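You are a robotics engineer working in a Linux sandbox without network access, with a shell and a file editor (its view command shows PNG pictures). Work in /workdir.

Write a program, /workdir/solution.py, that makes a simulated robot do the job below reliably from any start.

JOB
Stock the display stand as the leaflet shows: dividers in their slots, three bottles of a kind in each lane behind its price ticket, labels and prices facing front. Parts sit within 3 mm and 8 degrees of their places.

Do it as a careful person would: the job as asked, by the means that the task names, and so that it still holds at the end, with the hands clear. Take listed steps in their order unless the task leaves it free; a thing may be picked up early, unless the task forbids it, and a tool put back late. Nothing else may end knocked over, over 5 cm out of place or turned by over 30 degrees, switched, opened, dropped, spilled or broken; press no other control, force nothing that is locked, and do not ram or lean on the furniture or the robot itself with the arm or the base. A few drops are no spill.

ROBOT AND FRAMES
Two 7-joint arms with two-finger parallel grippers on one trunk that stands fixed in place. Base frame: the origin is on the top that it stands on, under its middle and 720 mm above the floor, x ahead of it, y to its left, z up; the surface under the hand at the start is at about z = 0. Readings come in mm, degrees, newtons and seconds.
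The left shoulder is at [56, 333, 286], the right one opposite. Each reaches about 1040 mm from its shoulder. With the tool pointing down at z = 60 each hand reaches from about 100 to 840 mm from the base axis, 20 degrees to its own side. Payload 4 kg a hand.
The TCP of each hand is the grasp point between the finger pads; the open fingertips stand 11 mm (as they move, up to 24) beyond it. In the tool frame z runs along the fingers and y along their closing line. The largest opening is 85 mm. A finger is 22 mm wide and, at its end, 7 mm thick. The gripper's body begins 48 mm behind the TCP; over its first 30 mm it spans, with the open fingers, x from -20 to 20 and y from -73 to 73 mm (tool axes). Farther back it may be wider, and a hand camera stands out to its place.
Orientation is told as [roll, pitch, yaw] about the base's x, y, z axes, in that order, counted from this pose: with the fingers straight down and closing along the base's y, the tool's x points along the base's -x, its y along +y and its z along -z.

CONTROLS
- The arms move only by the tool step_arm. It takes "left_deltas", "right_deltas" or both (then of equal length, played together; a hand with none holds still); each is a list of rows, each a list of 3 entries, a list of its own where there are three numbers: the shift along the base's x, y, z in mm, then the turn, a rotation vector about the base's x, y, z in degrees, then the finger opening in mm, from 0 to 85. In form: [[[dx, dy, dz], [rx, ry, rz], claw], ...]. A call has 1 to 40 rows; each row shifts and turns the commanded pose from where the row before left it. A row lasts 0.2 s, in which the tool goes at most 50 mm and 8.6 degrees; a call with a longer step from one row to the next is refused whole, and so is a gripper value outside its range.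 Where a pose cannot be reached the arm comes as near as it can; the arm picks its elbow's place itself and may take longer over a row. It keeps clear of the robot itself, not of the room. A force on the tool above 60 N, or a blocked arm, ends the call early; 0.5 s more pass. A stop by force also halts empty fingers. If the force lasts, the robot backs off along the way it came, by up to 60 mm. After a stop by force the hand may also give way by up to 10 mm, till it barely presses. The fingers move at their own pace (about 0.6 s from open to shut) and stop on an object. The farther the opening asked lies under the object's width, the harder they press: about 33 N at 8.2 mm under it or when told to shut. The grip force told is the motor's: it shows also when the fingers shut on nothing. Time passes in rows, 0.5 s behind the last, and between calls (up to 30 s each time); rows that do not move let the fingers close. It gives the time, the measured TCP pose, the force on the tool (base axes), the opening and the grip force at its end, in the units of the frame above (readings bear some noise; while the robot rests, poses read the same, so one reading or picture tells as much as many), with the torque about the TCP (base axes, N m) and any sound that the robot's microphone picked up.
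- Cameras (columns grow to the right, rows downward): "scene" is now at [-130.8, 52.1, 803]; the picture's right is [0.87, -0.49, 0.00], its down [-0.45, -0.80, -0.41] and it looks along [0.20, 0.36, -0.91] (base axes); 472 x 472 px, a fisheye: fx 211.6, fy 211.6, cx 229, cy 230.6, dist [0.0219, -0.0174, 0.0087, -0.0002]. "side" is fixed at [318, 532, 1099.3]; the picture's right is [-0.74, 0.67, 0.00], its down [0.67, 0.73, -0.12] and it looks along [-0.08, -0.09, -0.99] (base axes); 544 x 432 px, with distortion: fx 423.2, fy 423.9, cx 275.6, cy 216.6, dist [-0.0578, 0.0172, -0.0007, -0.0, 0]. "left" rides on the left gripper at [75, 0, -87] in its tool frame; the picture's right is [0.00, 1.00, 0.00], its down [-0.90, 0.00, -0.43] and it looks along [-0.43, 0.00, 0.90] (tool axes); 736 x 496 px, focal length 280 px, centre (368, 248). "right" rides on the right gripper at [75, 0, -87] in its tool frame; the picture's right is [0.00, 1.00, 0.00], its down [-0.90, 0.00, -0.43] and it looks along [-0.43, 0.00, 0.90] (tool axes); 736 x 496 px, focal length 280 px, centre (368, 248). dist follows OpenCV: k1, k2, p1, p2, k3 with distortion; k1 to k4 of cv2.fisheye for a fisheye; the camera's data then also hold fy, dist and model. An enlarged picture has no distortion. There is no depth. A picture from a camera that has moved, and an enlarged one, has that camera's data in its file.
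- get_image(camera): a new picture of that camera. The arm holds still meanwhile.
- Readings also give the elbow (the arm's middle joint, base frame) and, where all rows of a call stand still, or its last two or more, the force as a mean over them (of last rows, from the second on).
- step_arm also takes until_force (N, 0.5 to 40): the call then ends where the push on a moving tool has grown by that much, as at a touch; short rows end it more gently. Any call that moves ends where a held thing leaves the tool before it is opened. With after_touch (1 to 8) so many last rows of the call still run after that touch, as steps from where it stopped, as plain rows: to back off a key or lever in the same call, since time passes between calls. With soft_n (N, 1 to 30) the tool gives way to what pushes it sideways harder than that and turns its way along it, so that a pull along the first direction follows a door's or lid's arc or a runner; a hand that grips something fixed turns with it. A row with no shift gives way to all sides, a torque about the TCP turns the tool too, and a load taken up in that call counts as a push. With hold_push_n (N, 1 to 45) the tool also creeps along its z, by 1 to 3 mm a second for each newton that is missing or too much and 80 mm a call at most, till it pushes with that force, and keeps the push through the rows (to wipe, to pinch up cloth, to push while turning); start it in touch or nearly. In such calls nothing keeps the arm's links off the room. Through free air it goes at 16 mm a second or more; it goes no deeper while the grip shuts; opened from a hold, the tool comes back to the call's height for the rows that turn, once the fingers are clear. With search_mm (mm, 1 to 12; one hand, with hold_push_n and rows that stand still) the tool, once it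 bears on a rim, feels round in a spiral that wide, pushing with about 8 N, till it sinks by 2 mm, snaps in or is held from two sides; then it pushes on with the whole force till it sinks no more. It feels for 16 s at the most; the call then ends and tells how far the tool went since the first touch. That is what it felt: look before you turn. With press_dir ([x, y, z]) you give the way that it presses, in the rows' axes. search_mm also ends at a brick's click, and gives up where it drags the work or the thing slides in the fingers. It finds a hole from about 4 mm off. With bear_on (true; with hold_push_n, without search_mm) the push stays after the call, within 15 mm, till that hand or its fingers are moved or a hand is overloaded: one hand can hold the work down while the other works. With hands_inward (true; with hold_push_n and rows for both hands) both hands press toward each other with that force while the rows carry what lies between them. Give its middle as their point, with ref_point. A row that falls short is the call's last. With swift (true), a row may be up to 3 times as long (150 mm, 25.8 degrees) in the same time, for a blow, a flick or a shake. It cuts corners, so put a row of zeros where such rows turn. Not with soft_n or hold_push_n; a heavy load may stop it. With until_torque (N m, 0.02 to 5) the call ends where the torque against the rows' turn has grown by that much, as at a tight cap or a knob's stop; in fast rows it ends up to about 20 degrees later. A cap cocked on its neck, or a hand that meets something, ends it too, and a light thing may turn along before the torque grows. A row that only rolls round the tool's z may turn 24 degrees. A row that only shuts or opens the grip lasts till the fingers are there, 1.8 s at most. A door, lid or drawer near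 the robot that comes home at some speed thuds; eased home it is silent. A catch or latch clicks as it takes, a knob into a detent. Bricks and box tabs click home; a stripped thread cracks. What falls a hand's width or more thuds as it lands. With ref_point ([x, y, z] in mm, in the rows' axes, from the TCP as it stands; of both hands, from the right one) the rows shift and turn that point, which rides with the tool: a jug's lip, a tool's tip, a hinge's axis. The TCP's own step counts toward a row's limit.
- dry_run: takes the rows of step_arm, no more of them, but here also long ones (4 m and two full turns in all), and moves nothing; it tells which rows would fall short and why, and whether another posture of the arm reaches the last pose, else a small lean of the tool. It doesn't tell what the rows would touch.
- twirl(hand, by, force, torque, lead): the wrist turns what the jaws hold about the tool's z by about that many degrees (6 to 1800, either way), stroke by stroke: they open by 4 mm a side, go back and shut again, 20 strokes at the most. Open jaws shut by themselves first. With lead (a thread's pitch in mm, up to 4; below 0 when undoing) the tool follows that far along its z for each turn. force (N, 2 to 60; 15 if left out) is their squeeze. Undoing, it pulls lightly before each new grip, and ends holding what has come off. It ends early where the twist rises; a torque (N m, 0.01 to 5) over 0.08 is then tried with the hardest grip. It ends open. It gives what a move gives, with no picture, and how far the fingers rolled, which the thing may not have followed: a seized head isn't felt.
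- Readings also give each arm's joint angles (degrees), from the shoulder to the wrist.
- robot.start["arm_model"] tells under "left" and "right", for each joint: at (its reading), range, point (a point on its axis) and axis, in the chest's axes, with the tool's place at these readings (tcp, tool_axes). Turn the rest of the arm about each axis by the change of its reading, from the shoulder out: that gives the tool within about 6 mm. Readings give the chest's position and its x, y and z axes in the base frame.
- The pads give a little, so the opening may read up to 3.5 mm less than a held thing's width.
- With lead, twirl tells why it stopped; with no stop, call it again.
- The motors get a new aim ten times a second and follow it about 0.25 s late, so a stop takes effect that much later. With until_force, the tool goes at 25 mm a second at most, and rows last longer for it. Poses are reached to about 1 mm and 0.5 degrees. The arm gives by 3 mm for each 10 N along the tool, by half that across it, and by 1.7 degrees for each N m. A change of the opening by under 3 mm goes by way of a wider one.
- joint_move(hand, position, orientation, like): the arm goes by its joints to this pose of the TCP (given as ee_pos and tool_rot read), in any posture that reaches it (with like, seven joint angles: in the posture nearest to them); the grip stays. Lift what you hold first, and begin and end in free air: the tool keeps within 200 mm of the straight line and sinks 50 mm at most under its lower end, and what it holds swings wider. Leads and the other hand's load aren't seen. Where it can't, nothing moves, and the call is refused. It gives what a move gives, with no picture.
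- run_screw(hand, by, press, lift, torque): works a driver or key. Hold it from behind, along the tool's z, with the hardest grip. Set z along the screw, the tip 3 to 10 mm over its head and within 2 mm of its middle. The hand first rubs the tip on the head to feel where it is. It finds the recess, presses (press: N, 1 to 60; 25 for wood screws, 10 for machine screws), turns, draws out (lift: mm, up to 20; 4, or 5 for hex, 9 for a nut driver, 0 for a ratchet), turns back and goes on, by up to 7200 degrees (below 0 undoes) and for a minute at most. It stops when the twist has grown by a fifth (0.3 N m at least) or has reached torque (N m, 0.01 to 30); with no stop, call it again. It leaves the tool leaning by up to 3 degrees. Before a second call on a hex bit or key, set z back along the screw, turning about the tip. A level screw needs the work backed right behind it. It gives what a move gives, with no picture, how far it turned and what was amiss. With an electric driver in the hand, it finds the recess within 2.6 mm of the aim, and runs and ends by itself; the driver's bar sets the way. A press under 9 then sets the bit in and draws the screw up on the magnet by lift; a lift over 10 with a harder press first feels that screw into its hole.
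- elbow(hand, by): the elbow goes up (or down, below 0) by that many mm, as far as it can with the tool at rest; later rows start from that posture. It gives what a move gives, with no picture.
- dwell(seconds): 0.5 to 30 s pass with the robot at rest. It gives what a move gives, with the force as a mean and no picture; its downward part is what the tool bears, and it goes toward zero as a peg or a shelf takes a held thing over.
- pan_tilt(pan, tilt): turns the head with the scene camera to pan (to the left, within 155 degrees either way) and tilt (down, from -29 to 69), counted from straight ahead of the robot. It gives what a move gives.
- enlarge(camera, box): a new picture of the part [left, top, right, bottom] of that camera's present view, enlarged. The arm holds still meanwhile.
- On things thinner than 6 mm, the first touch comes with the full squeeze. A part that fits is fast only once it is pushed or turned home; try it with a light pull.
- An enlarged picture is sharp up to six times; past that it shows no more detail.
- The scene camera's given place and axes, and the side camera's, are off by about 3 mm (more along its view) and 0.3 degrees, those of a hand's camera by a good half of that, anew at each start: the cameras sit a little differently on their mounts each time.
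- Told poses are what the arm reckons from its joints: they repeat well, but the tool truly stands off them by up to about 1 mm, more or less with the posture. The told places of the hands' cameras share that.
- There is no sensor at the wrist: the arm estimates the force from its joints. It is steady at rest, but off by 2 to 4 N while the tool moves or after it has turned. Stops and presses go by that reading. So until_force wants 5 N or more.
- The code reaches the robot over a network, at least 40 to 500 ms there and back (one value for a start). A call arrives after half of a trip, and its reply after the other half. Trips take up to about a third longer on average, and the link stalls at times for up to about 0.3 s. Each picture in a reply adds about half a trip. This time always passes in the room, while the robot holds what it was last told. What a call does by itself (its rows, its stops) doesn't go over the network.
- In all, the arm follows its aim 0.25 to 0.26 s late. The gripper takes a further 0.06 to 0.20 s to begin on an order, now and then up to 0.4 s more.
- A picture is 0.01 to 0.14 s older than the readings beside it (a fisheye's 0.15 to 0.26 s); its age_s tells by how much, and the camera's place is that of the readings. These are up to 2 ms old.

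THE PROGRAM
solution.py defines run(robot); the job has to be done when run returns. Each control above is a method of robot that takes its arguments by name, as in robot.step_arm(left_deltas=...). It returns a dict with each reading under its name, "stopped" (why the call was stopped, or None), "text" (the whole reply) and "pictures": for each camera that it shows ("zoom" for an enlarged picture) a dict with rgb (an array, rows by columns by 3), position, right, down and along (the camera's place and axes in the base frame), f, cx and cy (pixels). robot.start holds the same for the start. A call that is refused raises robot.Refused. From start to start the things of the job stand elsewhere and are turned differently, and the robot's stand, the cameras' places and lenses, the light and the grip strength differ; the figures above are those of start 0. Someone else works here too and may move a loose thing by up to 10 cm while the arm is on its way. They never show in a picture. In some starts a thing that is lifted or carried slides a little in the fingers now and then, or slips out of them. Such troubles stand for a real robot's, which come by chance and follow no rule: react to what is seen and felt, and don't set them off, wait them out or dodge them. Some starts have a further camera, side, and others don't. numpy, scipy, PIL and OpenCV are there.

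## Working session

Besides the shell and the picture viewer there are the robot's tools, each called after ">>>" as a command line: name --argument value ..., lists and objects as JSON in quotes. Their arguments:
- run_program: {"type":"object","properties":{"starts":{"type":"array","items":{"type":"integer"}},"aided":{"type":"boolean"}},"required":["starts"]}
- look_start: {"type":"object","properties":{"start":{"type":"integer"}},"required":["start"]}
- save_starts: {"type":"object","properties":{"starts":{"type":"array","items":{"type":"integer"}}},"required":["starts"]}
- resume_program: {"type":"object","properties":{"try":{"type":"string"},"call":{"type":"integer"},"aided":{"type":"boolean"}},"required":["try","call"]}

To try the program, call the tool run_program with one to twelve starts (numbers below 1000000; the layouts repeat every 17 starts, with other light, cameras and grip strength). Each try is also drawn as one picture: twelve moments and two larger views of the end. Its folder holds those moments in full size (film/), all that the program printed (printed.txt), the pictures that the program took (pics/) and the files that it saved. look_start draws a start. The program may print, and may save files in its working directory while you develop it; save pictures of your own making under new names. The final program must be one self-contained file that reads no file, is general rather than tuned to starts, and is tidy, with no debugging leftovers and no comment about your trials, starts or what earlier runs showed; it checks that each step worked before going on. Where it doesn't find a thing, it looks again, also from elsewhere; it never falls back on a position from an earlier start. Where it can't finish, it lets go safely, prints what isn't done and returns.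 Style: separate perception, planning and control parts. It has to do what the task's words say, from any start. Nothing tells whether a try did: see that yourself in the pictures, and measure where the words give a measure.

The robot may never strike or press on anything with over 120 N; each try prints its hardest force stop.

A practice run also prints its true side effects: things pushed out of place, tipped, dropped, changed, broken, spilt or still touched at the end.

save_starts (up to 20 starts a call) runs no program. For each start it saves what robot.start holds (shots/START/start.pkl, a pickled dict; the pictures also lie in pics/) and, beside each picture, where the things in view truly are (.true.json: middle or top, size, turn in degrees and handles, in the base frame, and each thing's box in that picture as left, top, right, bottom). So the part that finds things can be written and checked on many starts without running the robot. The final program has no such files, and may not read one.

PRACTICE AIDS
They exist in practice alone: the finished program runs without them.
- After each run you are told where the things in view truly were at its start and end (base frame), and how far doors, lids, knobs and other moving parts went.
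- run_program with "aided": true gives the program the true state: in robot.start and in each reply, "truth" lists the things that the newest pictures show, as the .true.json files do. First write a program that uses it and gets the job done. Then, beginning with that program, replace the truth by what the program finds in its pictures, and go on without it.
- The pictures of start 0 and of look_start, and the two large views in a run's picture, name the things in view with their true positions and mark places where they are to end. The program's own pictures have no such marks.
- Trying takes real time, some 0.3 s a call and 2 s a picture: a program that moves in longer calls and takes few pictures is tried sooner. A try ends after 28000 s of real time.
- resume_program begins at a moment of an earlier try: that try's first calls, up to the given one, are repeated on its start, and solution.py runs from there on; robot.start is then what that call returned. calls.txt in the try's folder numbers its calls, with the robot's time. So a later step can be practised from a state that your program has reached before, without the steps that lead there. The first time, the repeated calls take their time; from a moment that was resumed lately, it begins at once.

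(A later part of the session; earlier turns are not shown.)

```bash
cd /workdir && cat src/20_view.py src/22_label.py src/30_kinematics.py src/32_planning.py src/40_control.py
```

```text
# ======================================================================================
# Perception: finding the things in pictures and measuring their poses
# ======================================================================================

class View:
    """A picture from a hand camera, with the camera's pose and the hand that stands in its way."""

    def __init__(self, picture, tool, opening, mount=np.eye(4)):
        self.rgb = picture["rgb"].astype(np.float32)
        self.size = np.array(self.rgb.shape[1::-1])
        self.focal, self.centre = picture["f"], np.array([picture["cx"], picture["cy"]]) - 0.5
        self.told = shift(*picture["position"])
        self.told[:3, :3] = np.column_stack([picture["right"], picture["down"], picture["along"]])
        self.tool, self.opening = tool, opening
        self.hand = [solid.at(tool) for solid in gripper_solids(opening)]
        self.remount(mount)

    def remount(self, mount):
        """Corrects the told camera pose by the camera's offset on its mount, given in tool axes."""
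        self.pose = self.tool @ mount @ inverse(self.tool) @ self.told
        self.eye = self.pose[:3, 3]

    def project(self, points):
        local = (points - self.eye) @ self.pose[:3, :3]
        return self.centre + self.focal * local[..., :2] / np.maximum(local[..., 2:], 1.0)

    def colours_at(self, pixels):
        flat = pixels.reshape(-1, pixels.shape[-2], 2).astype(np.float32)
        colours = cv2.remap(self.rgb, flat, None, cv2.INTER_CUBIC, borderMode=cv2.BORDER_REPLICATE)
        return colours.reshape(*pixels.shape[:-1], 3)

    def colours(self, points):
        return self.colours_at(self.project(points))

    def shows(self, points, others=(), border=3):
        pixels = self.project(points)
        shown = ((pixels > border) & (pixels < self.size - 1 - border)).all(-1)
        shown[shown] = ~hidden([*self.hand, *others], self.eye, points[shown], 1.5)
        return shown


class EdgeMatch:
    """The edges of a shape at a supposed pose, and the contrast across each of them in one picture."""

    STEP = 0.5

    def __init__(self, view, shape, pose, others, window, most=1500):
        edges = shape.edges(moved(inverse(pose), view.eye))
        edges = edges[view.shows(moved(pose, edges[:, :3]), others)]
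        edges = edges[np.linspace(0, len(edges) - 1, min(len(edges), most)).astype(int)]
        self.view, self.points, self.count = view, edges[:, :3], len(edges)
        self.scale = view.focal / np.linalg.norm(moved(pose, self.points) - view.eye, axis=1)
        self.pixels = view.project(moved(pose, self.points))
        tangents = view.project(moved(pose, self.points + 0.1 * edges[:, 3:])) - self.pixels
        self.lengths = np.minimum(np.linalg.norm(tangents, axis=1) / (0.1 * self.scale), 1)
        self.normals = unit(tangents) @ [[0, 1], [-1, 0]]
        self.steps = int(max(window * self.scale.max(initial=0), 2) / self.STEP) + 2
        self.contrast = np.zeros((self.count, 2 * self.steps + 1))
        if self.count:
            offsets = np.arange(-self.steps - 1, self.steps + 2) * self.STEP
            lines = self.pixels[:, None] + offsets[:, None] * self.normals[:, None]
            colours = np.mean([view.colours_at(lines + k * unit(tangents)[:, None]) for k in range(-2, 3)], axis=0)
            self.contrast = np.linalg.norm(colours[:, 2:] - colours[:, :-2], axis=-1)

    def offsets(self, pose):
        """How many pixels each edge moves across itself when the shape takes another pose."""
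        return dot(self.view.project(moved(pose, self.points)) - self.pixels, self.normals)

    def appeal(self, blur):
        """How much like an edge the picture is at each step across each edge, widened by blur mm."""
        excess = np.maximum(self.contrast - 2, 0)
        appeal = self.lengths[:, None] * excess / (excess + 15)
        width = blur * self.scale.mean() / self.STEP
        appeal = ndimage.maximum_filter1d(appeal, 2 * int(width / 2) + 1, axis=1)
        return ndimage.gaussian_filter1d(appeal, width / 2 + 0.01, axis=1)

    def nearest(self, window):
        """The offset of the likeliest picture edge within window mm of each edge, and its weight."""
        before, here, after = self.contrast[:, :-2], self.contrast[:, 1:-1], self.contrast[:, 2:]
        offsets = np.arange(1 - self.steps, self.steps) * self.STEP
        nearness = np.maximum(1 - (offsets / np.maximum(window * self.scale, 1.6)[:, None]) ** 2, 0)
        merit = ((here >= before) & (here > after)) * np.sqrt(here) * nearness
        best = np.arange(self.count), merit.argmax(1)
        peak = 0.5 * (after - before)[best] / np.maximum((2 * here - before - after)[best], 1e-6)
        weights = (merit[best] > 0) * np.clip((here[best] - 3) / 8, 0, 1) * self.lengths
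        return offsets[best[1]] + np.clip(peak, -1, 1) * self.STEP, weights


class EdgeFit:
    """Fits the numbers that place a shape, so that its edges lie on those of some pictures.

    place(numbers) gives the shape's pose for each view; spread is how far each number may be from 0.
    """

    def __init__(self, shape, views, place, spread, others=()):
        self.shape, self.views, self.place, self.others = shape, views, place, others
        self.spread = np.array(spread, float)
        self.numbers = np.zeros(len(spread))
        self.support, self.count = 0.0, 0

    def _match(self, window, most=1500):
        """The matches, and how many pixels their edges move for each unit of each number."""
        matches = [EdgeMatch(view, self.shape, pose, self.others, window, most)
                   for view, pose in zip(self.views, self.place(self.numbers))]
        nudged = [self.place(self.numbers + nudge) for nudge in 0.001 * np.eye(len(self.numbers))]
        rates = [np.array([match.offsets(poses[i]) for poses in nudged]).T / 0.001 for i, match in enumerate(matches)]
        return matches, rates

    def search(self, window, tries=1500):
        """Tries many numbers at once, and narrows in on those that put the most edges on contrast."""
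        matches = [pair for pair in zip(*self._match(window, 400)) if pair[0].count]
        if not matches:
            return self
        random = np.random.default_rng(0)
        millimetres = np.vstack([rates / match.scale[:, None] for match, rates in matches])
        stiffness = millimetres.T @ millimetres / len(millimetres)
        trials = random.normal(size=(tries, len(self.spread))) * self.spread
        for blur in np.geomspace(window / 8, 0.12, 7):
            scores = -0.002 * (((self.numbers + trials) / self.spread) ** 2).sum(1) * len(millimetres)
            for match, rates in matches:
                steps = np.clip(np.rint(trials @ rates.T / match.STEP).astype(int) + match.steps, 0, 2 * match.steps)
                scores += match.appeal(blur)[np.arange(match.count), steps].sum(1)
            best = trials[np.argsort(-scores)[:30]]
            scatter = np.linalg.inv(stiffness / (0.7 * blur) ** 2 + np.diag(4 / self.spread**2))
            trials = np.vstack([best, best.repeat(20, 0) + random.multivariate_normal(0 * self.spread, scatter, 600)])
        self.numbers = self.numbers + best[0]
        return self

    def refine(self, windows=(1.0, 0.6, 0.5)):
        """Least squares on the nearest edges. Afterwards support is the share of edges that were met."""
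        for window in windows:
            matches, rates = self._match(window)
            rates = np.vstack(rates)
            misses, weights = np.hstack([match.nearest(window) for match in matches])
            slack = np.maximum(0.35 * window * np.hstack([match.scale for match in matches]), 0.6)
            step = np.zeros(len(self.numbers))
            for _ in range(4):
                trust = 0.5 * weights / (1 + ((misses - rates @ step) / slack) ** 2) ** 2
                certainty = rates.T @ (rates * trust[:, None]) + np.diag(self.spread**-2)
                step = np.linalg.solve(certainty, rates.T @ (trust * misses) - self.numbers / self.spread**2)
            self.numbers = self.numbers + step
        self.count = sum(match.lengths.sum() for match in matches)
        self.support = weights[abs(misses - rates @ step) < 1.5 * slack].sum() / max(self.count, 10)
        self.doubt = np.sqrt(np.diag(np.linalg.inv(certainty)))
        return self

    @property
    def pose(self):
        return self.place(self.numbers)[0]


def nudge(numbers):
    return shift(*numbers[:3]) @ turn(numbers[3:])


def fit_pose(shape, views, guess, spread, window, others=()):
    """Fits a pose near a guess; spread holds three shifts and three turns in the thing's own axes."""
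    def place(numbers):
        return [guess @ nudge(numbers)] * len(views)
    return EdgeFit(shape, views, place, spread, others).search(window).refine()


def find_mount(views, stand):
    """The camera's offset on its mount, from views of the stand with the hand turned differently.

    Returns the offset in tool axes and the disagreement, in mm, that is left between the views.
    """
    seen = [fit_pose(STAND, [view], stand, (3.5, 3.5, 3.5, 0.25, 0.25, 0.6), 12).pose for view in views]
    seen = [fit_pose(STAND, [view], pose, (1, 1, 1, 0.2, 0.2, 0.2), 4).pose for view, pose in zip(views, seen)]
    in_camera = [view.told @ inverse(view.pose) @ pose for view, pose in zip(views, seen)]
    marks = np.array([(x, y, 30) for x in (-116, 116) for y in (-100, 100)])
    spread = np.array([2.5, 2.5, 4, 0.2, 0.2, 0.2, 10, 10, 0.2, 0.1, 0.1, 5])

    def mount(numbers):
        return shift(*CAMERA) @ nudge(numbers[:6]) @ shift(*-CAMERA)

    def errors(numbers):
        expected = moved(stand @ nudge(numbers[6:]), marks)
        return np.ravel([moved(view.tool @ mount(numbers) @ inverse(view.tool) @ pose, marks) - expected
                         for view, pose in zip(views, in_camera)])

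    numbers = optimize.least_squares(lambda n: np.r_[errors(n) / 0.3, n / spread], np.zeros(12)).x
    return mount(numbers), abs(errors(numbers)).max()


def label_print(product, angles, heights):
    """The label's print, unrolled, with a row for each height and a column for each angle."""
    def share(values, start, stop):
        return np.clip(np.minimum(values - start, stop - values) / (values[1] - values[0]) + 0.5, 0, 1)

    picture = np.zeros((len(heights), len(angles)))
    for left, right, low, high, lightness in product.print:
        picture += np.outer(share(heights, low, high), share(angles, left, right)) * (lightness - picture)
    return picture


def read_label(bottle, views, others=(), within=180):
    """How far the label is turned from the front of the bottle's pose, and how clear that is (0 to 1)."""
    angles = np.arange(-180.0, 180, 2)
    heights = np.arange(bottle.shape.label[0] + 4, bottle.shape.label[1] - 4, 1.5)
    around, up = np.meshgrid(np.radians(angles), heights)
    outward = np.stack([np.sin(around), -np.cos(around), 0 * up], -1)
    points = moved(bottle.pose, bottle.shape.radius * outward + up[..., None] * Z)
    printed, evidence = label_print(bottle.product, angles, heights), np.zeros(len(angles))
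    for view in views:
        sight = moved(inverse(bottle.pose), view.eye) - moved(inverse(bottle.pose), points)
        seen = dot(outward, unit(sight * [1, 1, 0])) > 0.35
        seen[seen] = view.shows(points[seen], others)
        if seen.sum() < 300:
            continue
        scale = view.focal / np.linalg.norm(sight[seen], axis=1).mean()
        facing = dot(outward, unit(sight))[seen]
        blurred = ndimage.gaussian_filter(printed, (0.55 / (scale * facing.mean()), 0.9 / scale + 0.5), mode=("nearest", "wrap"))
        rows, columns = np.nonzero(seen)
        turned = blurred[rows[:, None], (columns[:, None] - (angles // 2).astype(int)) % len(angles)]
        lightness = np.log(ndimage.gaussian_filter(view.colours(points) @ [0.45, 0.4, 0.15], 0.6)[seen].clip(0) + 25)
        shading = np.column_stack([wave(k * around[seen]) for k in (1, 2) for wave in (np.sin, np.cos)]
                                  + [(up[seen] / 50) ** k for k in range(3)])
        basis = np.linalg.qr(shading * facing[:, None])[0]
        signals = np.column_stack([lightness, turned]) * facing[:, None]
        signals = unit((signals - basis @ (basis.T @ signals)).T)
        likeness = np.clip(signals[1:] @ signals[0], 0, 0.97)
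        evidence -= np.sqrt(min(facing.sum() * scale**2, 1500)) * np.log(1 - likeness**2)
    best = np.argmax(evidence * (abs(angles) <= within))
    before, here, after = evidence[[best - 1, best, (best + 1) % len(angles)]]
    rival = evidence[abs(wrapped(angles - angles[best])) > 20].max()
    angle = angles[best] + np.clip((after - before) / max(2 * here - before - after, 1e-9), -1, 1)
    return angle, max(0.0, (here - rival) / (here + 5))


# ======================================================================================
# Planning: reach, clearance and the choice of grasps and views
# ======================================================================================

class Reach:
    """What one arm can reach with its elbow up, and paths that swing round its base."""

    UPPER_ARM, FOREARM, HAND = 420.8, 314.3, 309.5

    def __init__(self, shoulder):
        self.shoulder = np.asarray(shoulder, float)

    def _wrist(self, poses):
        return poses[..., :3, 3] - self.HAND * poses[..., :3, 2] - self.shoulder

    def spin(self, poses):
        """The tool's turn about its own axis, counted from the middle of the last joint's range."""
        elbow_axis = unit(np.cross(Z, self._wrist(poses)))
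        return angle_about(poses[..., :3, 2], -elbow_axis, poses[..., :3, 1])

    def margin(self, poses):
        """Degrees left to the nearest joint limit or singular posture; below 0 is out of reach."""
        wrist, tool = self._wrist(poses), poses[..., :3, 2]
        span = np.linalg.norm(wrist, axis=-1)
        upper, fore = self.UPPER_ARM, self.FOREARM
        elbow_bend = np.degrees(np.arccos(np.clip((span**2 - upper**2 - fore**2) / (2 * upper * fore), -1, 1)))
        dip = np.arccos(np.clip((span**2 + fore**2 - upper**2) / (2 * span * fore), -1, 1))[..., None]
        elbow_axis = unit(np.cross(Z, wrist))
        forearm = unit(wrist) * np.cos(dip) + np.cross(elbow_axis, unit(wrist)) * np.sin(dip)
        wrist_axis = unit(np.cross(forearm, tool))
        wrist_bend = angle_between(forearm, tool)
        forearm_roll = angle_about(forearm, elbow_axis, wrist_axis)
        spin = self.spin(poses)
        last_joint = spin - angle_about(tool, elbow_axis, wrist_axis)
        radius = np.linalg.norm(wrist[..., :2], axis=-1)
        return np.min([elbow_bend - 20, 141 - elbow_bend, wrist_bend - 18, 112 - wrist_bend,
                       75 - abs(forearm_roll), 160 - abs(spin), 160 - abs(last_joint), (radius - 170) / 4], axis=0)

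    def _coordinates(self, pose):
        wrist = self._wrist(pose)
        lean = turn(-Z * heading(wrist))[:3, :3] @ pose[:3, 2]
        return np.array([heading(wrist), np.hypot(*wrist[:2]), pose[2, 3], self.spin(pose), *lean])

    def _pose(self, coordinates):
        bearing, radius, height, spin = coordinates[:4]
        tool = unit(coordinates[4:])
        across = unit(-Y + tool * tool[1])
        pose = shift(radius + self.HAND * tool[0], self.HAND * tool[1], height)
        pose[:3, :3] = np.column_stack([np.cross(across, tool), across, tool])
        return upright(*self.shoulder[:2], 0, bearing) @ pose @ turn(Z * spin)

    def swing(self, start, goal, last_joint=None, count=60):
        """Poses from start to goal that cut across where they can, but go round the arm's base
        and keep the last joint in its range."""
        first, last = self._coordinates(start), self._coordinates(goal)
        if last_joint is not None:
            first[3] = last_joint + wrapped(first[3] - last_joint)
        shares = np.linspace(0, 1, count + 1)
        path = first + np.outer(shares, last - first)
        sweep = np.radians(np.clip(abs(last[0] - first[0]), 1, 170))
        chord = np.sin(sweep) / (np.sin(sweep * (1 - shares)) / first[1] + np.sin(sweep * shares) / last[1])
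        path[:, 1] = np.maximum(chord, np.minimum(path[:, 1], 300))
        return [self._pose(coordinates) for coordinates in path]

    def station(self, bearing, radius, height, spin):
        """A pose with the tool pointing down, given by its bearing and distance from the arm's base."""
        return self._pose(np.array([bearing, radius, height, spin, 0, 0, -1.0]))


class Lens:
    """What a hand camera would show from a pose of the tool."""

    def __init__(self, view):
        self.in_tool = inverse(view.tool) @ view.told
        self.focal, self.centre, self.size = view.focal, view.centre, view.size

    def pixels(self, tool, points):
        local = moved(inverse(tool @ self.in_tool), points)
        return self.centre + self.focal * local[:, :2] / np.maximum(local[:, 2:], 1.0)

    def frames(self, tool, points, border=8):
        pixels = self.pixels(tool, points)
        return ((pixels > border) & (pixels < self.size - border)).all(1)

    def box(self, tool, points, border=10):
        """The part of the picture to enlarge so as to show these points."""
        pixels = np.clip(self.pixels(tool, points), 0, self.size)
        size = np.clip(np.ptp(pixels, axis=0) + 2 * border, self.size / 4, self.size)
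        size = self.size * (size / self.size).max()
        corner = np.clip((pixels.min(0) + pixels.max(0) - size) / 2, 0, self.size - size)
        return [int(value) for value in (*corner, *(corner + size))]


@functools.lru_cache(None)
def hand_points(opening):
    """Points all over the gripper, its camera and the wrist, in the tool frame."""
    fine = [solid.edge_points(9)[0] for solid in gripper_solids(opening)]
    bulk = [block((55, 100), (-22, 22), (-125, -75)), block((0, 85), (-50, 50), (-230, -150)),
            block((-38, 38), (-38, 38), (-350, -92))]
    return np.vstack(fine + [solid.edge_points(25)[0] for solid in bulk]
                     + [solid.corners for solid in gripper_solids(opening) + bulk])


def clearance(poses, points, solids, enough=30.0):
    """For each pose of the tool, the room that its points keep from the table and the solids."""
    poses = np.asarray(poses)
    points = points @ poses[:, :3, :3].transpose(0, 2, 1) + poses[:, None, :3, 3]
    room = np.minimum(points[..., 2], enough)
    for solid in solids:
        near = ((points > solid.corners.min(0) - enough) & (points < solid.corners.max(0) + enough)).all(-1)
        room[near] = np.minimum(room[near], solid.distance(points[near]))
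    return room.min(1)


def raised(pose, height):
    return shift(z=max(0.0, height - pose[2, 3])) @ pose


def route(reach, start, goal, last_joint, points, solids):
    """The lowest way up and over to a pose at or straight above the goal that clears everything."""
    for height in np.arange(min(start[2, 3], goal[2, 3], 330), 331, 12):
        path = reach.swing(raised(start, height), raised(goal, height), last_joint)
        if clearance(path[::2], points, solids).min() > 14:
            break
    return path


@dataclass(eq=False)
class Grasp:
    """The tool's pose in a part's frame, the part's width there, and the openings to come and go with."""
    pose: np.ndarray
    width: float
    approach: float
    release: float
    cost: float


def pinch(point, yaw, lean, depth, width):
    """The tool leaning about its closing line, its pads on a point and reaching depth below it."""
    beyond = (depth - 11 * abs(np.sin(np.radians(lean)))) / np.cos(np.radians(lean))
    return upright(*point, yaw) @ turn(Y * lean) @ TOOL_DOWN @ shift(z=beyond - fingertip(width))


def top_grasps(shape, lens):
    """Ways to hold an upright part from above. A plate's end has to be in the camera's sight."""
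    if isinstance(shape, BottleShape):
        width = round(2 * shape.cap_radius)
        return [Grasp(pinch(Z * (shape.height - 9), yaw, lean, 10, width), width, width + 22, width + 7, abs(lean))
                for yaw in range(0, 360, 15) for lean in (0, -15, 15, -30, 30, -45, 45)]
    places, depth = ((0, -12, 12, -30, 30, -50, 50), 13) if shape is DIVIDER else ((0,), 9)
    grasps = [Grasp(pinch((x, 0, shape.height - depth), yaw, lean, depth, shape.thickness), shape.thickness, 24, 14,
                    abs(lean) + abs(x) / 2)
              for x in places for yaw in (0, 180) for lean in range(-40, 41, 10)]

    def near_corner(grasp):
        return [(np.sign(grasp.pose[0, 0]) * shape.length / 2, 0, shape.height)]

    return [grasp for grasp in grasps if lens.frames(grasp.pose, near_corner(grasp), 40)[0]]


def handling_costs(reach, pose, grasps, opening, solids, lift):
    """What it costs to hold a part at a pose with each grasp: little room and joints near their ends
    cost more, and it is endless where the arm cannot get there and lift the part clear."""
    tools = pose @ np.array([grasp.pose for grasp in grasps])
    margin = np.minimum(reach.margin(tools), reach.margin(shift(z=lift) @ tools))
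    room = np.zeros(len(tools))
    if (margin > 0).any():
        room[margin > 0] = clearance(tools[margin > 0], hand_points(opening), solids)
    return np.where(room > 1.5, np.maximum(20 - margin, 0) + 3 * np.maximum(8 - room, 0), np.inf)


@dataclass(eq=False)
class Transfer:
    """One arm's way of bringing a part to a goal pose."""
    arm: object
    part: Part
    grasp: Grasp
    goal: np.ndarray
    cost: float


def transfers(arm, part, goal, solids):
    """All the ways in which an arm can bring a part to a goal pose in one go."""
    grasps = top_grasps(part.shape, arm.lens)
    lift = 150 if part.is_bottle else 100
    taking = handling_costs(arm.reach, part.pose, grasps, grasps[0].approach, solids, lift)
    found = []
    for pose in [goal, goal @ turn(Z * 180)] if part.shape is DIVIDER else [goal]:
        costs = taking + handling_costs(arm.reach, pose, grasps, grasps[0].release, solids, lift - pose[2, 3])
        found += [Transfer(arm, part, grasp, pose, cost + grasp.cost) for grasp, cost in zip(grasps, costs) if cost < np.inf]
    return found


# ======================================================================================
# Control: moving one arm and taking its pictures
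# ======================================================================================

class Setback(Exception):
    """A step did not work out; the job looks again and plans anew."""


class Arm:
    """One arm with its gripper and camera. All moves start from the measured pose."""

    def __init__(self, robot, side):
        self.robot, self.side = robot, side
        model = robot.start["arm_model"][side]
        self.reach = Reach(np.add(robot.start["chest position"], [*model["point"][0][:2], model["point"][1][2]]))
        self.outward = np.sign(self.reach.shoulder[1])
        self._spin_sign = np.sign(np.dot(model["axis"][6], model["tool_axes"][2]))
        self._read(robot.start)
        self.claw = WIDE_OPEN
        self.mount = np.eye(4)
        self.lens = Lens(self.look())

    def _read(self, reply):
        self.pose = shift(*reply[f"{self.side}_ee_pos"])
        self.pose[:3, :3] = Rotation.from_euler("xyz", reply[f"{self.side}_tool_rot"], degrees=True).as_matrix()
        self.pose = self.pose @ TOOL_DOWN
        self.last_joint = self._spin_sign * reply[f"{self.side}_joint angles"][6]
        self.opening = float(np.clip(reply[f"{self.side}_width"], 0, WIDE_OPEN))
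        self.force = np.array(reply[f"{self.side}_contact_force"])

    def look(self, points=None):
        """A new picture, enlarged on some points if they are given."""
        if points is None:
            picture = self.robot.get_image(camera=self.side)["pictures"][self.side]
        else:
            picture = self.robot.enlarge(camera=self.side, box=self.lens.box(self.pose, points))["pictures"]["zoom"]
        return View(picture, self.pose, self.opening, self.mount)

    def _rows(self, legs, stride, twist=8.0):
        """Rows along legs, each a list of poses, with even steps inside each leg."""
        rows, here = [], self.pose
        for leg in legs:
            poses = [here, *leg]
            efforts = [max(gap(a, b) / stride, np.linalg.norm(turn_between(a, b)) / twist, 1e-6)
                       for a, b in zip(poses, poses[1:])]
            progress = np.r_[0, np.cumsum(efforts)]
            for mark in np.linspace(0, progress[-1], int(np.ceil(progress[-1])) + 1)[1:]:
                i = min(np.searchsorted(progress, mark), len(efforts)) - 1
                share, (a, b) = (mark - progress[i]) / efforts[i], poses[i:i + 2]
                there = turn(share * turn_between(a, b)) @ a
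                there[:3, 3] = a[:3, 3] + share * (b - a)[:3, 3]
                rows.append([(there - here)[:3, 3].round(3).tolist(), turn_between(here, there).round(3).tolist(), self.claw])
                here = there
        return rows

    def follow(self, *legs, stride=40.0, **limits):
        """Moves along the legs; returns why it ended early, or None."""
        rows = self._rows(legs, stride)
        for first in range(0, len(rows), 40):
            reply = self.robot.step_arm(**{f"{self.side}_deltas": rows[first:first + 40]}, **limits)
            self._read(reply)
            if reply["stopped"]:
                return reply["stopped"]
            if "out of reach" in reply["text"] and gap(self.pose, legs[-1][-1]) > 3:
                return "out of reach"
        return None

    def move(self, *legs, **settings):
        trouble = self.follow(*legs, **settings)
        if trouble:
            raise Setback(f"the {self.side} arm stopped: {trouble}")

    def can_follow(self, *legs):
        """Asks the robot, without moving, whether it could go along the legs."""
        rows = self._rows(legs, 250.0, 40.0)
        return self.robot.dry_run(**{f"{self.side}_deltas": rows[:40]})

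    def settle(self, goal, point, within=0.3):
        """Corrects the pose till a point, given in the tool frame, is where the goal puts it."""
        for _ in range(5):
            miss = moved(goal, point) - moved(self.pose, point)
            if np.hypot(*miss[:2]) < within and abs(miss[2]) < 1 and np.linalg.norm(turn_between(self.pose, goal)) < 0.35:
                break
            self.move([goal], stride=10)

    def grip(self, claw):
        self.claw = float(claw)
        self.follow([self.pose])
```

```bash
cd /workdir && cat dev_job0.py devlib.py summ.py build.sh mont.py; sed -n 200,260p runs/006_start9/printed.txt | cut -c1-300; ls runs/006_start9 runs/006_start9/pics | head -50; df -h /workdir
```

```text
import pickle
class Spy:
    def __init__(s,robot): s.r=robot; s.start=robot.start; s.Refused=robot.Refused; s.truth=robot.start.get('truth'); s.n=0; s.t=0
    def __getattr__(s,k):
        def f(**kw):
            r=getattr(s.r,k)(**kw); s.n+=1; s.t=r.get('time_s',s.t)
            if r.get('truth') is not None: s.truth=r['truth']
            if k=='step_arm':
                ex=[l for l in r['text'].split('\n') if l.split(':')[0] not in s.start and 'allow a turn' not in l and 'mean force' not in l]
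                if ex or r['stopped']: print('   !',s.n,r['stopped'],ex)
            return r
        return f
def true_parts(truth):
    out=[];stand=None
    for t in truth:
        pr=next((p for p in PRODUCTS if p.name in t['name']),None)
        T=upright(*t['centre'][:2],t['foot_top_z'][0],t['yaw'])
        if 'stand' in t['name']: stand=T
        elif 'divider' in t['name']: out.append(Part(DIVIDER,None,T@turn(Z*90)))
        elif 'ticket' in t['name']: out.append(Part(TICKET,None,T))
        elif pr: out.append(Part(pr.bottle,pr,T))
    return stand,out
LOG=[]
_look=Arm.look
def look(self,points=None,tag=''):
    v=_look(self,points); LOG.append(dict(tag=tag,n=self.robot.n,side=self.side,tool=v.tool,opening=v.opening,mount=self.mount,truth=self.robot.truth)); return v
Arm.look=look
def run(robot):
    np.set_printoptions(suppress=True,precision=2,linewidth=200)
    try: job(Spy(robot))
    finally: pickle.dump(LOG,open('log.pkl','wb'))
def job(robot):
    arms=[Arm(robot,'left'),Arm(robot,'right')]
    stand,loose=true_parts(robot.truth); placed=[]
    def merge():
        for p in true_parts(robot.truth)[1]:
            if not any(q.shape is p.shape and gap(p.pose,q.pose)<10 for q in loose): loose.append(p)
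    def solids(skip=None): return STAND.at(stand)+[s for p in loose if p is not skip for s in p.solids]+[s for p in placed for s in p.shape.at(stand@p.pose)]
    def body(arm): return [cylinder(60 if a is arm else 75,0,700).at(shift(*a.reach.shoulder[:2])) for a in arms]+[block((-150,35),(-40,40),(0,900))]
    def park(a):
        g=a.reach.station(90*a.outward,380,330,np.clip(a.last_joint,-120,120))
        if gap(g,a.pose)>30: a.move(a.reach.swing(raised(a.pose,200),g,a.last_joint))
    def travel(a,goal,pts,sol,down=True):
        path=route(a.reach,a.pose,goal,a.last_joint,pts,sol); a.move(path[:1],path[1:],*([[goal]] if down else []))
    def tr(part,tag,arm):
        t=min((t for t in robot.truth if part.name.split()[-1] in t['name']),key=lambda t:np.linalg.norm(t['centre']-part.middle),default=None)
        if t: print('      truth',tag,t['centre'],t['yaw'],t['tilt'],'err',part.middle-t['centre'],'in hand',moved(inverse(arm.pose),t['centre']))
    for arm,other in (arms,arms[::-1]):
        park(other); sp=[-120,0,120] if arm.last_joint<0 else [120,0,-120]
        for b in (40,-40):
            for s in sp:
                arm.move(arm.reach.swing(arm.pose,arm.reach.station(b*arm.outward,300,380,s),arm.last_joint)); arm.look(tag='survey'); merge()
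            sp=sp[::-1]
        c=moved(stand,Z*30); b=heading(c-arm.reach.shoulder)
        opts=[[upright(*c,b)@turn(-Y*l)@shift(z=200)@turn(Z*(180-s))@TOOL_DOWN for s in sp] for l in range(-20,45,5)]
        best=max(opts,key=lambda o:min(arm.reach.margin(np.array(o)).min(),20)-angle_between(o[0][:3,2],-Z)/3)
        V=[]
        for g in best:
            arm.move(arm.reach.swing(arm.pose,g,arm.last_joint)); V.append(arm.look(moved(stand,STAND.corners),tag='calib'))
        arm.mount,e=find_mount(V,stand); print('mount',moved(arm.mount,CAMERA)-CAMERA,turn_between(np.eye(4),arm.mount),e)
    tk=sorted([p for p in loose if p.shape is TICKET],key=lambda p:p.pose[1,3])
    for p,pr in zip(tk,(IRON,FISH_OIL,LUTEIN)): p.product=pr
    for place in leaflet_places(PRODUCTS):
      for attempt in range(2):
        ts=[t for p in loose if p.shape is place.shape and p.product is place.product for a in arms for t in transfers(a,p,stand@place.pose,solids(p)+body(a))]
        if not ts: print('NO PLAN',place.name); break
        t=min(ts,key=lambda t:t.cost+(8 if t.arm is not arm else 0)); arm,part,grasp=t.arm,t.part,t.grasp
        rel=inverse(stand)@t.goal
        print('==',robot.n,robot.t,place.name,arm.side,part.pose[:3,3],'cost',round(t.cost),'lean',angle_between(grasp.pose[:3,2],-Z).round())
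        try:
            park(arms[arm is arms[0]])
            arm.claw=grasp.approach
            travel(arm,shift(z=45)@part.pose@grasp.pose,hand_points(grasp.approach),solids())
            if not placed: print(arm.can_follow([part.pose@grasp.pose])['text'], arm.can_follow([shift(x=700)@part.pose@grasp.pose])['text'])
            v=arm.look(tag='pick')
            q=min((p for p in true_parts(robot.truth)[1] if p.shape is part.shape and not any(o is not part and gap(o.pose,p.pose)<5 for o in loose)),key=lambda p:gap(p.pose,part.pose))
            if gap(q.pose,part.pose)>4: print('MOVED',q.pose[:3,3],heading(q.pose[:3,0]),heading(part.pose[:3,0])); part.pose=q.pose; continue
            f=fit_pose(part.shape,[v],part.pose,(2,2,.3,.1,.1,.001 if part.is_bottle else 1),6,solids(part)); part.pose=f.pose
            print('   fit',f.numbers,round(f.support,2),read_label(part,[v],solids(part)) if part.is_bottle else '')
            g=part.pose@grasp.pose
            arm.move([shift(z=25)@g]); arm.move([g],stride=5,until_force=8); arm.settle(g,Z*15,.5)
            held=inverse(grasp.pose); arm.grip(0); print('   width',arm.opening,arm.force)
            pts=np.vstack([hand_points(round(arm.opening))]+[s.edge_points(15)[0] for s in part.shape.at(held)])
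            loose.remove(part)
            arm.move([shift(z=25)@g],stride=8); v=arm.look(tag='lifted'); tr(part.at(arm.pose@held),'lift',arm)
            entry=22 if part.shape is not TICKET else 13
            travel(arm,stand@shift(0,-4,entry+20)@rel@inverse(held),pts,solids(),False)
            for stage in range(2):
                v=arm.look(tag='place%d'%stage); 
                pad=shift(z=fingertip(arm.opening)-10)
                z=arm.look(moved(arm.pose@held,part.shape.corners)[moved(held,part.shape.corners)[:,0]>0],tag='held') if not part.is_bottle else v
                f=EdgeFit(part.shape,[v,z],lambda n:[arm.pose@pad@nudge(n)@inverse(pad)@held]*2,(2,.3,1.5,.4,2,.3)).search(6).refine(); held=inverse(arm.pose)@f.pose
                print('   held',f.numbers,f.doubt,round(f.support,2),arm.opening); tr(part.at(f.pose),'',arm)
                if part.is_bottle:
                    a,c=read_label(part.at(f.pose),[v],solids(),20); print('   label',round(a,1),round(c,2))
                f=fit_pose(STAND,[v],stand,(1.5,1.5,.4,.07,.07,.4),5,solids()[len(STAND.solids):]+part.at(f.pose).solids); stand=f.pose
                print('   stand',f.numbers,f.doubt,round(f.support,2),round(f.count))
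                if stage==0: arm.move([stand@shift(0,-4,moved(inverse(stand@rel),(arm.pose@held)[:3,3])[2])@rel@inverse(held)],[stand@shift(0,-4,entry)@rel@inverse(held)],stride=15)
            g=stand@rel@inverse(held); n=robot.n
            arm.settle(shift(z=entry-1)@g,held[:3,3]); print('   settle',robot.n-n,moved(inverse(stand@rel),(arm.pose@held)[:3,3]),turn_between(g,arm.pose))
            f0=arm.force; r=arm.follow([shift(z=-.7)@g],stride=2,until_force=7); print('   insert',r,moved(inverse(stand@rel),(arm.pose@held)[:3,3]),f0,arm.force)
            arm.grip(grasp.release); arm.move([shift(z=45)@arm.pose],stride=12); v=arm.look(tag='done'); placed.append(place)
            S,P=true_parts(robot.truth); q=min((p for p in P if p.shape is part.shape),key=lambda p:gap(p.pose,stand@rel)); E=inverse(S@place.pose)@q.pose
            print('   RESULT',E[:3,3],heading(E[:3,0]).round()); tr(part.at(stand@rel),'',arm)
            break
        except Setback as e:
            print('SETBACK',e,arm.pose[:3,3],arm.opening); arm.grip(85); arm.follow([raised(arm.pose,300)]); arm.look(tag='lost')
            print([(t['name'],t['centre'],t['yaw'],t['tilt']) for t in robot.truth if place.name.split()[-1] in t['name']]); break
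    park(arm)
import glob,pickle,json,sys,os,time
for _f in sorted(glob.glob('/workdir/src/*.py')): exec(compile(open(_f).read(),_f,'exec'))
def draw(view,items,sc=1,gain=1.0,col=(0,0,255),hand=False):
    im=np.clip(view.rgb[...,::-1]*gain,0,255).astype(np.uint8)
    im=cv2.resize(im,None,fx=sc,fy=sc,interpolation=cv2.INTER_CUBIC)
    pts=[]
    for shape,pose in items:
        e=shape.edges(moved(inverse(pose),view.eye)); p=moved(pose,e[:,:3]); pts.append(p[view.shows(p)])
    if hand: pts+=[s.edge_points(1)[0] for s in view.hand]
    for p in pts:
        for u in (view.project(p)+.5)*sc-.5:
            if abs(u).max()<5000: cv2.circle(im,tuple(np.round(u*16).astype(int).tolist()),10,col,-1,cv2.LINE_AA,4)
    return im
def sheet(ims,cols,name='v/a.png',sc=1):
    h=max(i.shape[0] for i in ims);w=max(i.shape[1] for i in ims)
    W=np.zeros((h*((len(ims)+cols-1)//cols),w*cols,3),np.uint8)
    for j,i in enumerate(ims): W[(j//cols)*h:(j//cols)*h+i.shape[0],(j%cols)*w:(j%cols)*w+i.shape[1]]=i
    if sc!=1: W=cv2.resize(W,None,fx=sc,fy=sc,interpolation=cv2.INTER_AREA)
    cv2.imwrite('/workdir/'+name,W)
np.set_printoptions(suppress=True,linewidth=200,precision=2)
import json,glob,pickle,sys
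for i in range(17):
    s=pickle.load(open(f'shots/{i}/start.pkl','rb'))
    th={}
    for f in glob.glob(f'shots/{i}/pics/*.true.json'):
        for t in json.load(open(f))['things']:
            th[(t['name'],tuple(t['centre']))]=t
    print('=====',i,list(s['pictures']),s['left_ee_pos'],s['left_tool_rot'],s['right_ee_pos'],s['right_tool_rot'],s['head pan, tilt'],s['chest position'], s['pictures']['left']['f'], s['pictures']['left']['rgb'].shape,s['pictures']['scene']['position'])
    for k in sorted(th):
        t=th[k]; print('  ',t['name'],t['centre'],t['size'],t['yaw'],t['tilt'],t['foot_top_z'],{a:b for a,b in t.items() if a not in('name','centre','size','yaw','tilt','foot_top_z','box')} or '')
#!/bin/bash
cat /workdir/src/*.py "$@" > /workdir/solution.py; python3 -m py_compile /workdir/solution.py
import sys
from PIL import Image
out=sys.argv[1];cols=int(sys.argv[2]);sc=float(sys.argv[3]);fs=sys.argv[4:]
ims=[Image.open(f).convert('RGB') for f in fs]
ims=[i.resize((int(i.width*sc),int(i.height*sc)),Image.LANCZOS) for i in ims]
w=max(i.width for i in ims);h=max(i.height for i in ims)
W=Image.new('RGB',(w*cols,h*((len(ims)+cols-1)//cols)))
for j,i in enumerate(ims): W.paste(i,((j%cols)*w,(j//cols)*h))
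W.save(out)
   held [ 0.07  0.65 -0.82 -0.02 -0.11 -0.01] [0.13 0.1  0.18 0.12 0.11 0.29] 0.95 46.1
      truth  [254.0, 79.0, 202.0] -90.0 0 err [-2.06  1.09  1.5 ] in hand [11.44 -0.65 60.39]
   label 1.5 0.73
   stand [-1.78 -1.91 -0.44 -0.    0.01  0.07] [0.15 0.09 0.24 0.07 0.07 0.06] 0.98 560
   held [-0.05  0.13  0.63  0.13  0.33 -0.02] [0.13 0.09 0.18 0.13 0.11 0.29] 0.9 46.1
      truth  [252.0, 82.0, 92.0] -89.0 1 err [-1.21  0.55 -0.45] in hand [11.87 -0.39 60.3 ]
   label -0.7 0.0
   stand [-0.08  0.39  0.12  0.01  0.01 -0.01] [0.14 0.09 0.18 0.06 0.07 0.05] 0.96 387
   settle 5 [-0.16  0.47 20.68] [-0.04 -0.03  0.03]
   insert None [ 0.26 -0.52  0.58] [ 2.7  1.2 -2.3] [-0.9  0.7 -1.3]
   RESULT [0.  1.2 0. ] 1.0
      truth  [257.0, 81.0, 71.0] -89.0 0 err [-1.98  1.01 -0.53] in hand [ 22.87  -1.85 103.42]
NO PLAN lutein bottle
== 352 529.9 fish oil bottle left [172. 392.   0.] cost 43 lean 30.0
   fit [-0.43 -1.9   0.13  0.01 -0.   -0.  ] 0.86 (np.float64(-0.5257725344361639), np.float64(0.7190321798029278))
   width 40.1 [-0.3  0.7  0.5]
      truth lift [171.0, 393.0, 71.0] -76.0 0 err [-1.1  -0.39  1.04] in hand [20.52  0.19 50.75]
   held [-0.38 -0.47 -0.08  0.11  0.5  -0.01] [0.14 0.14 0.19 0.21 0.15 0.28] 0.87 40.1
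      truth  [250.0, -55.0, 191.0] -89.0 0 err [-1.5   1.56  0.9 ] in hand [20.25  0.82 50.19]
   label -2.1 0.64
   stand [ 0.67  0.39  0.03 -0.01 -0.   -0.02] [0.22 0.24 0.37 0.07 0.07 0.11] 0.97 282
   held [ 0.24 -0.69  0.81  0.39 -0.01 -0.09] [0.15 0.11 0.21 0.22 0.18 0.28] 0.67 40.1
      truth  [250.0, -55.0, 82.0] -89.0 0 err [-1.48  1.96 -0.19] in hand [20.1  -0.22 51.18]
   label 12.9 0.0
   stand [-0.62  0.11 -0.02 -0.    0.    0.  ] [0.48 0.46 0.38 0.07 0.07 0.38] 1.0 39
   settle 5 [-0.6  -1.16 20.48] [0.07 0.19 0.06]
   insert None [-0.26  1.04  0.33] [-0.4 -0.5 -1.1] [-1.9 -0.1  0.6]
   RESULT [1.  3.1 0. ] 1.0
      truth  [256.0, -56.0, 61.0] -89.0 0 err [-2.93  1.98 -0.03] in hand [42.8   0.91 89.09]
runs/006_start9:
calls.txt
film
film.png
log.pkl
pics
printed.txt
solution.py

runs/006_start9/pics:
000_left.json
000_left.png
000_right.json
000_right.png
000_scene.json
000_scene.png
000_side.json
000_side.png
001_left.json
001_left.png
002_right.json
002_right.png
006_left.json
006_left.png
009_left.json
009_left.png
011_left.json
011_left.png
014_left.json
014_left.png
016_left.json
016_left.png
019_left.json
019_left.png
021_zoom.json
021_zoom.png
024_zoom.json
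024_zoom.png
026_zoom.json
026_zoom.png
030_right.json
030_right.png
033_right.json
033_right.png
035_right.json
035_right.png
038_right.json
038_right.png
040_right.json
040_right.png
Filesystem      Size  Used Avail Use% Mounted on
/dev/vda        252G  1.7G   80G   3% /
```

View /workdir/runs/006_start9/film.png

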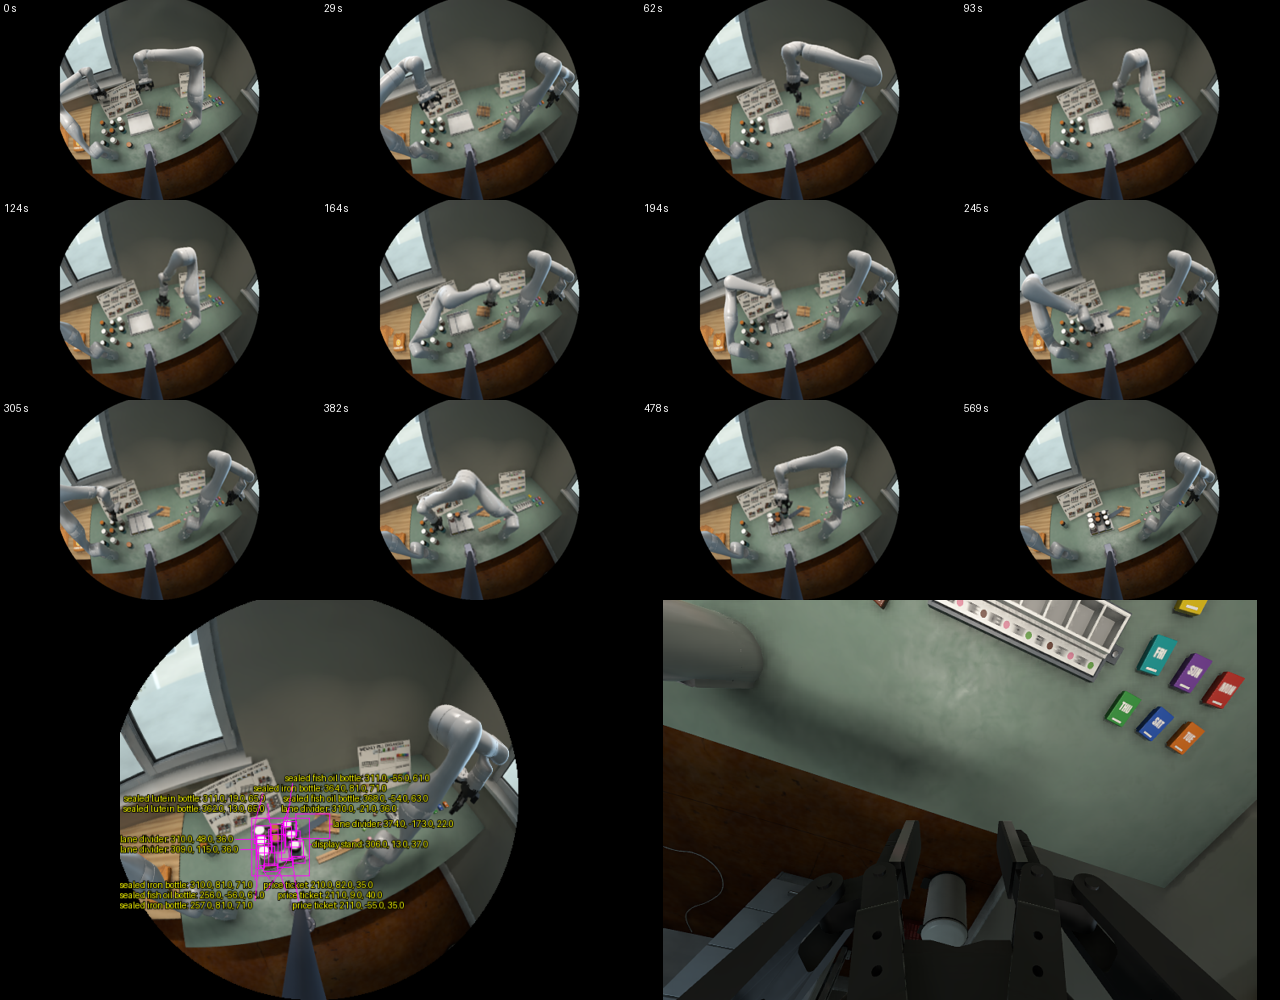

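```bash
cd /workdir && cd runs/006_start9/pics && python3 ../../../mont.py ../../../v/a.png 3 0.8 006_left.png 009_left.png 011_left.png 014_left.png 016_left.png 019_left.png 030_right.png 033_right.png 035_right.png 038_right.png 040_right.png 043_right.png; cat 006_left.json; sed -n 110,130p ../calls.txt | cut -c1-220
```

```text
{"position": [301.2, 449.4, 468.1], "right": [-0.9857, -0.1686, -0.003], "down": [-0.1537, 0.8916, 0.4259], "along": [-0.0691, 0.4203, -0.9047], "f": 280.1, "cx": 368.0, "cy": 248.0, "age_s": 0.044}110 189.7 s step_arm
111 190.6 s step_arm
112 191.5 s step_arm
113 194.4 s step_arm
114 195.8 s step_arm
115 197.3 s step_arm
116 197.6 s get_image
117 203.3 s step_arm
118 203.6 s get_image
119 204.6 s step_arm
120 206.6 s step_arm
121 207.6 s step_arm
122 208.6 s step_arm
123 209.9 s step_arm
124 211.5 s step_arm
125 211.7 s get_image
126 215.9 s step_arm
127 217.5 s step_arm
128 219.9 s step_arm
129 220.2 s get_image
130 224.4 s step_arm
```

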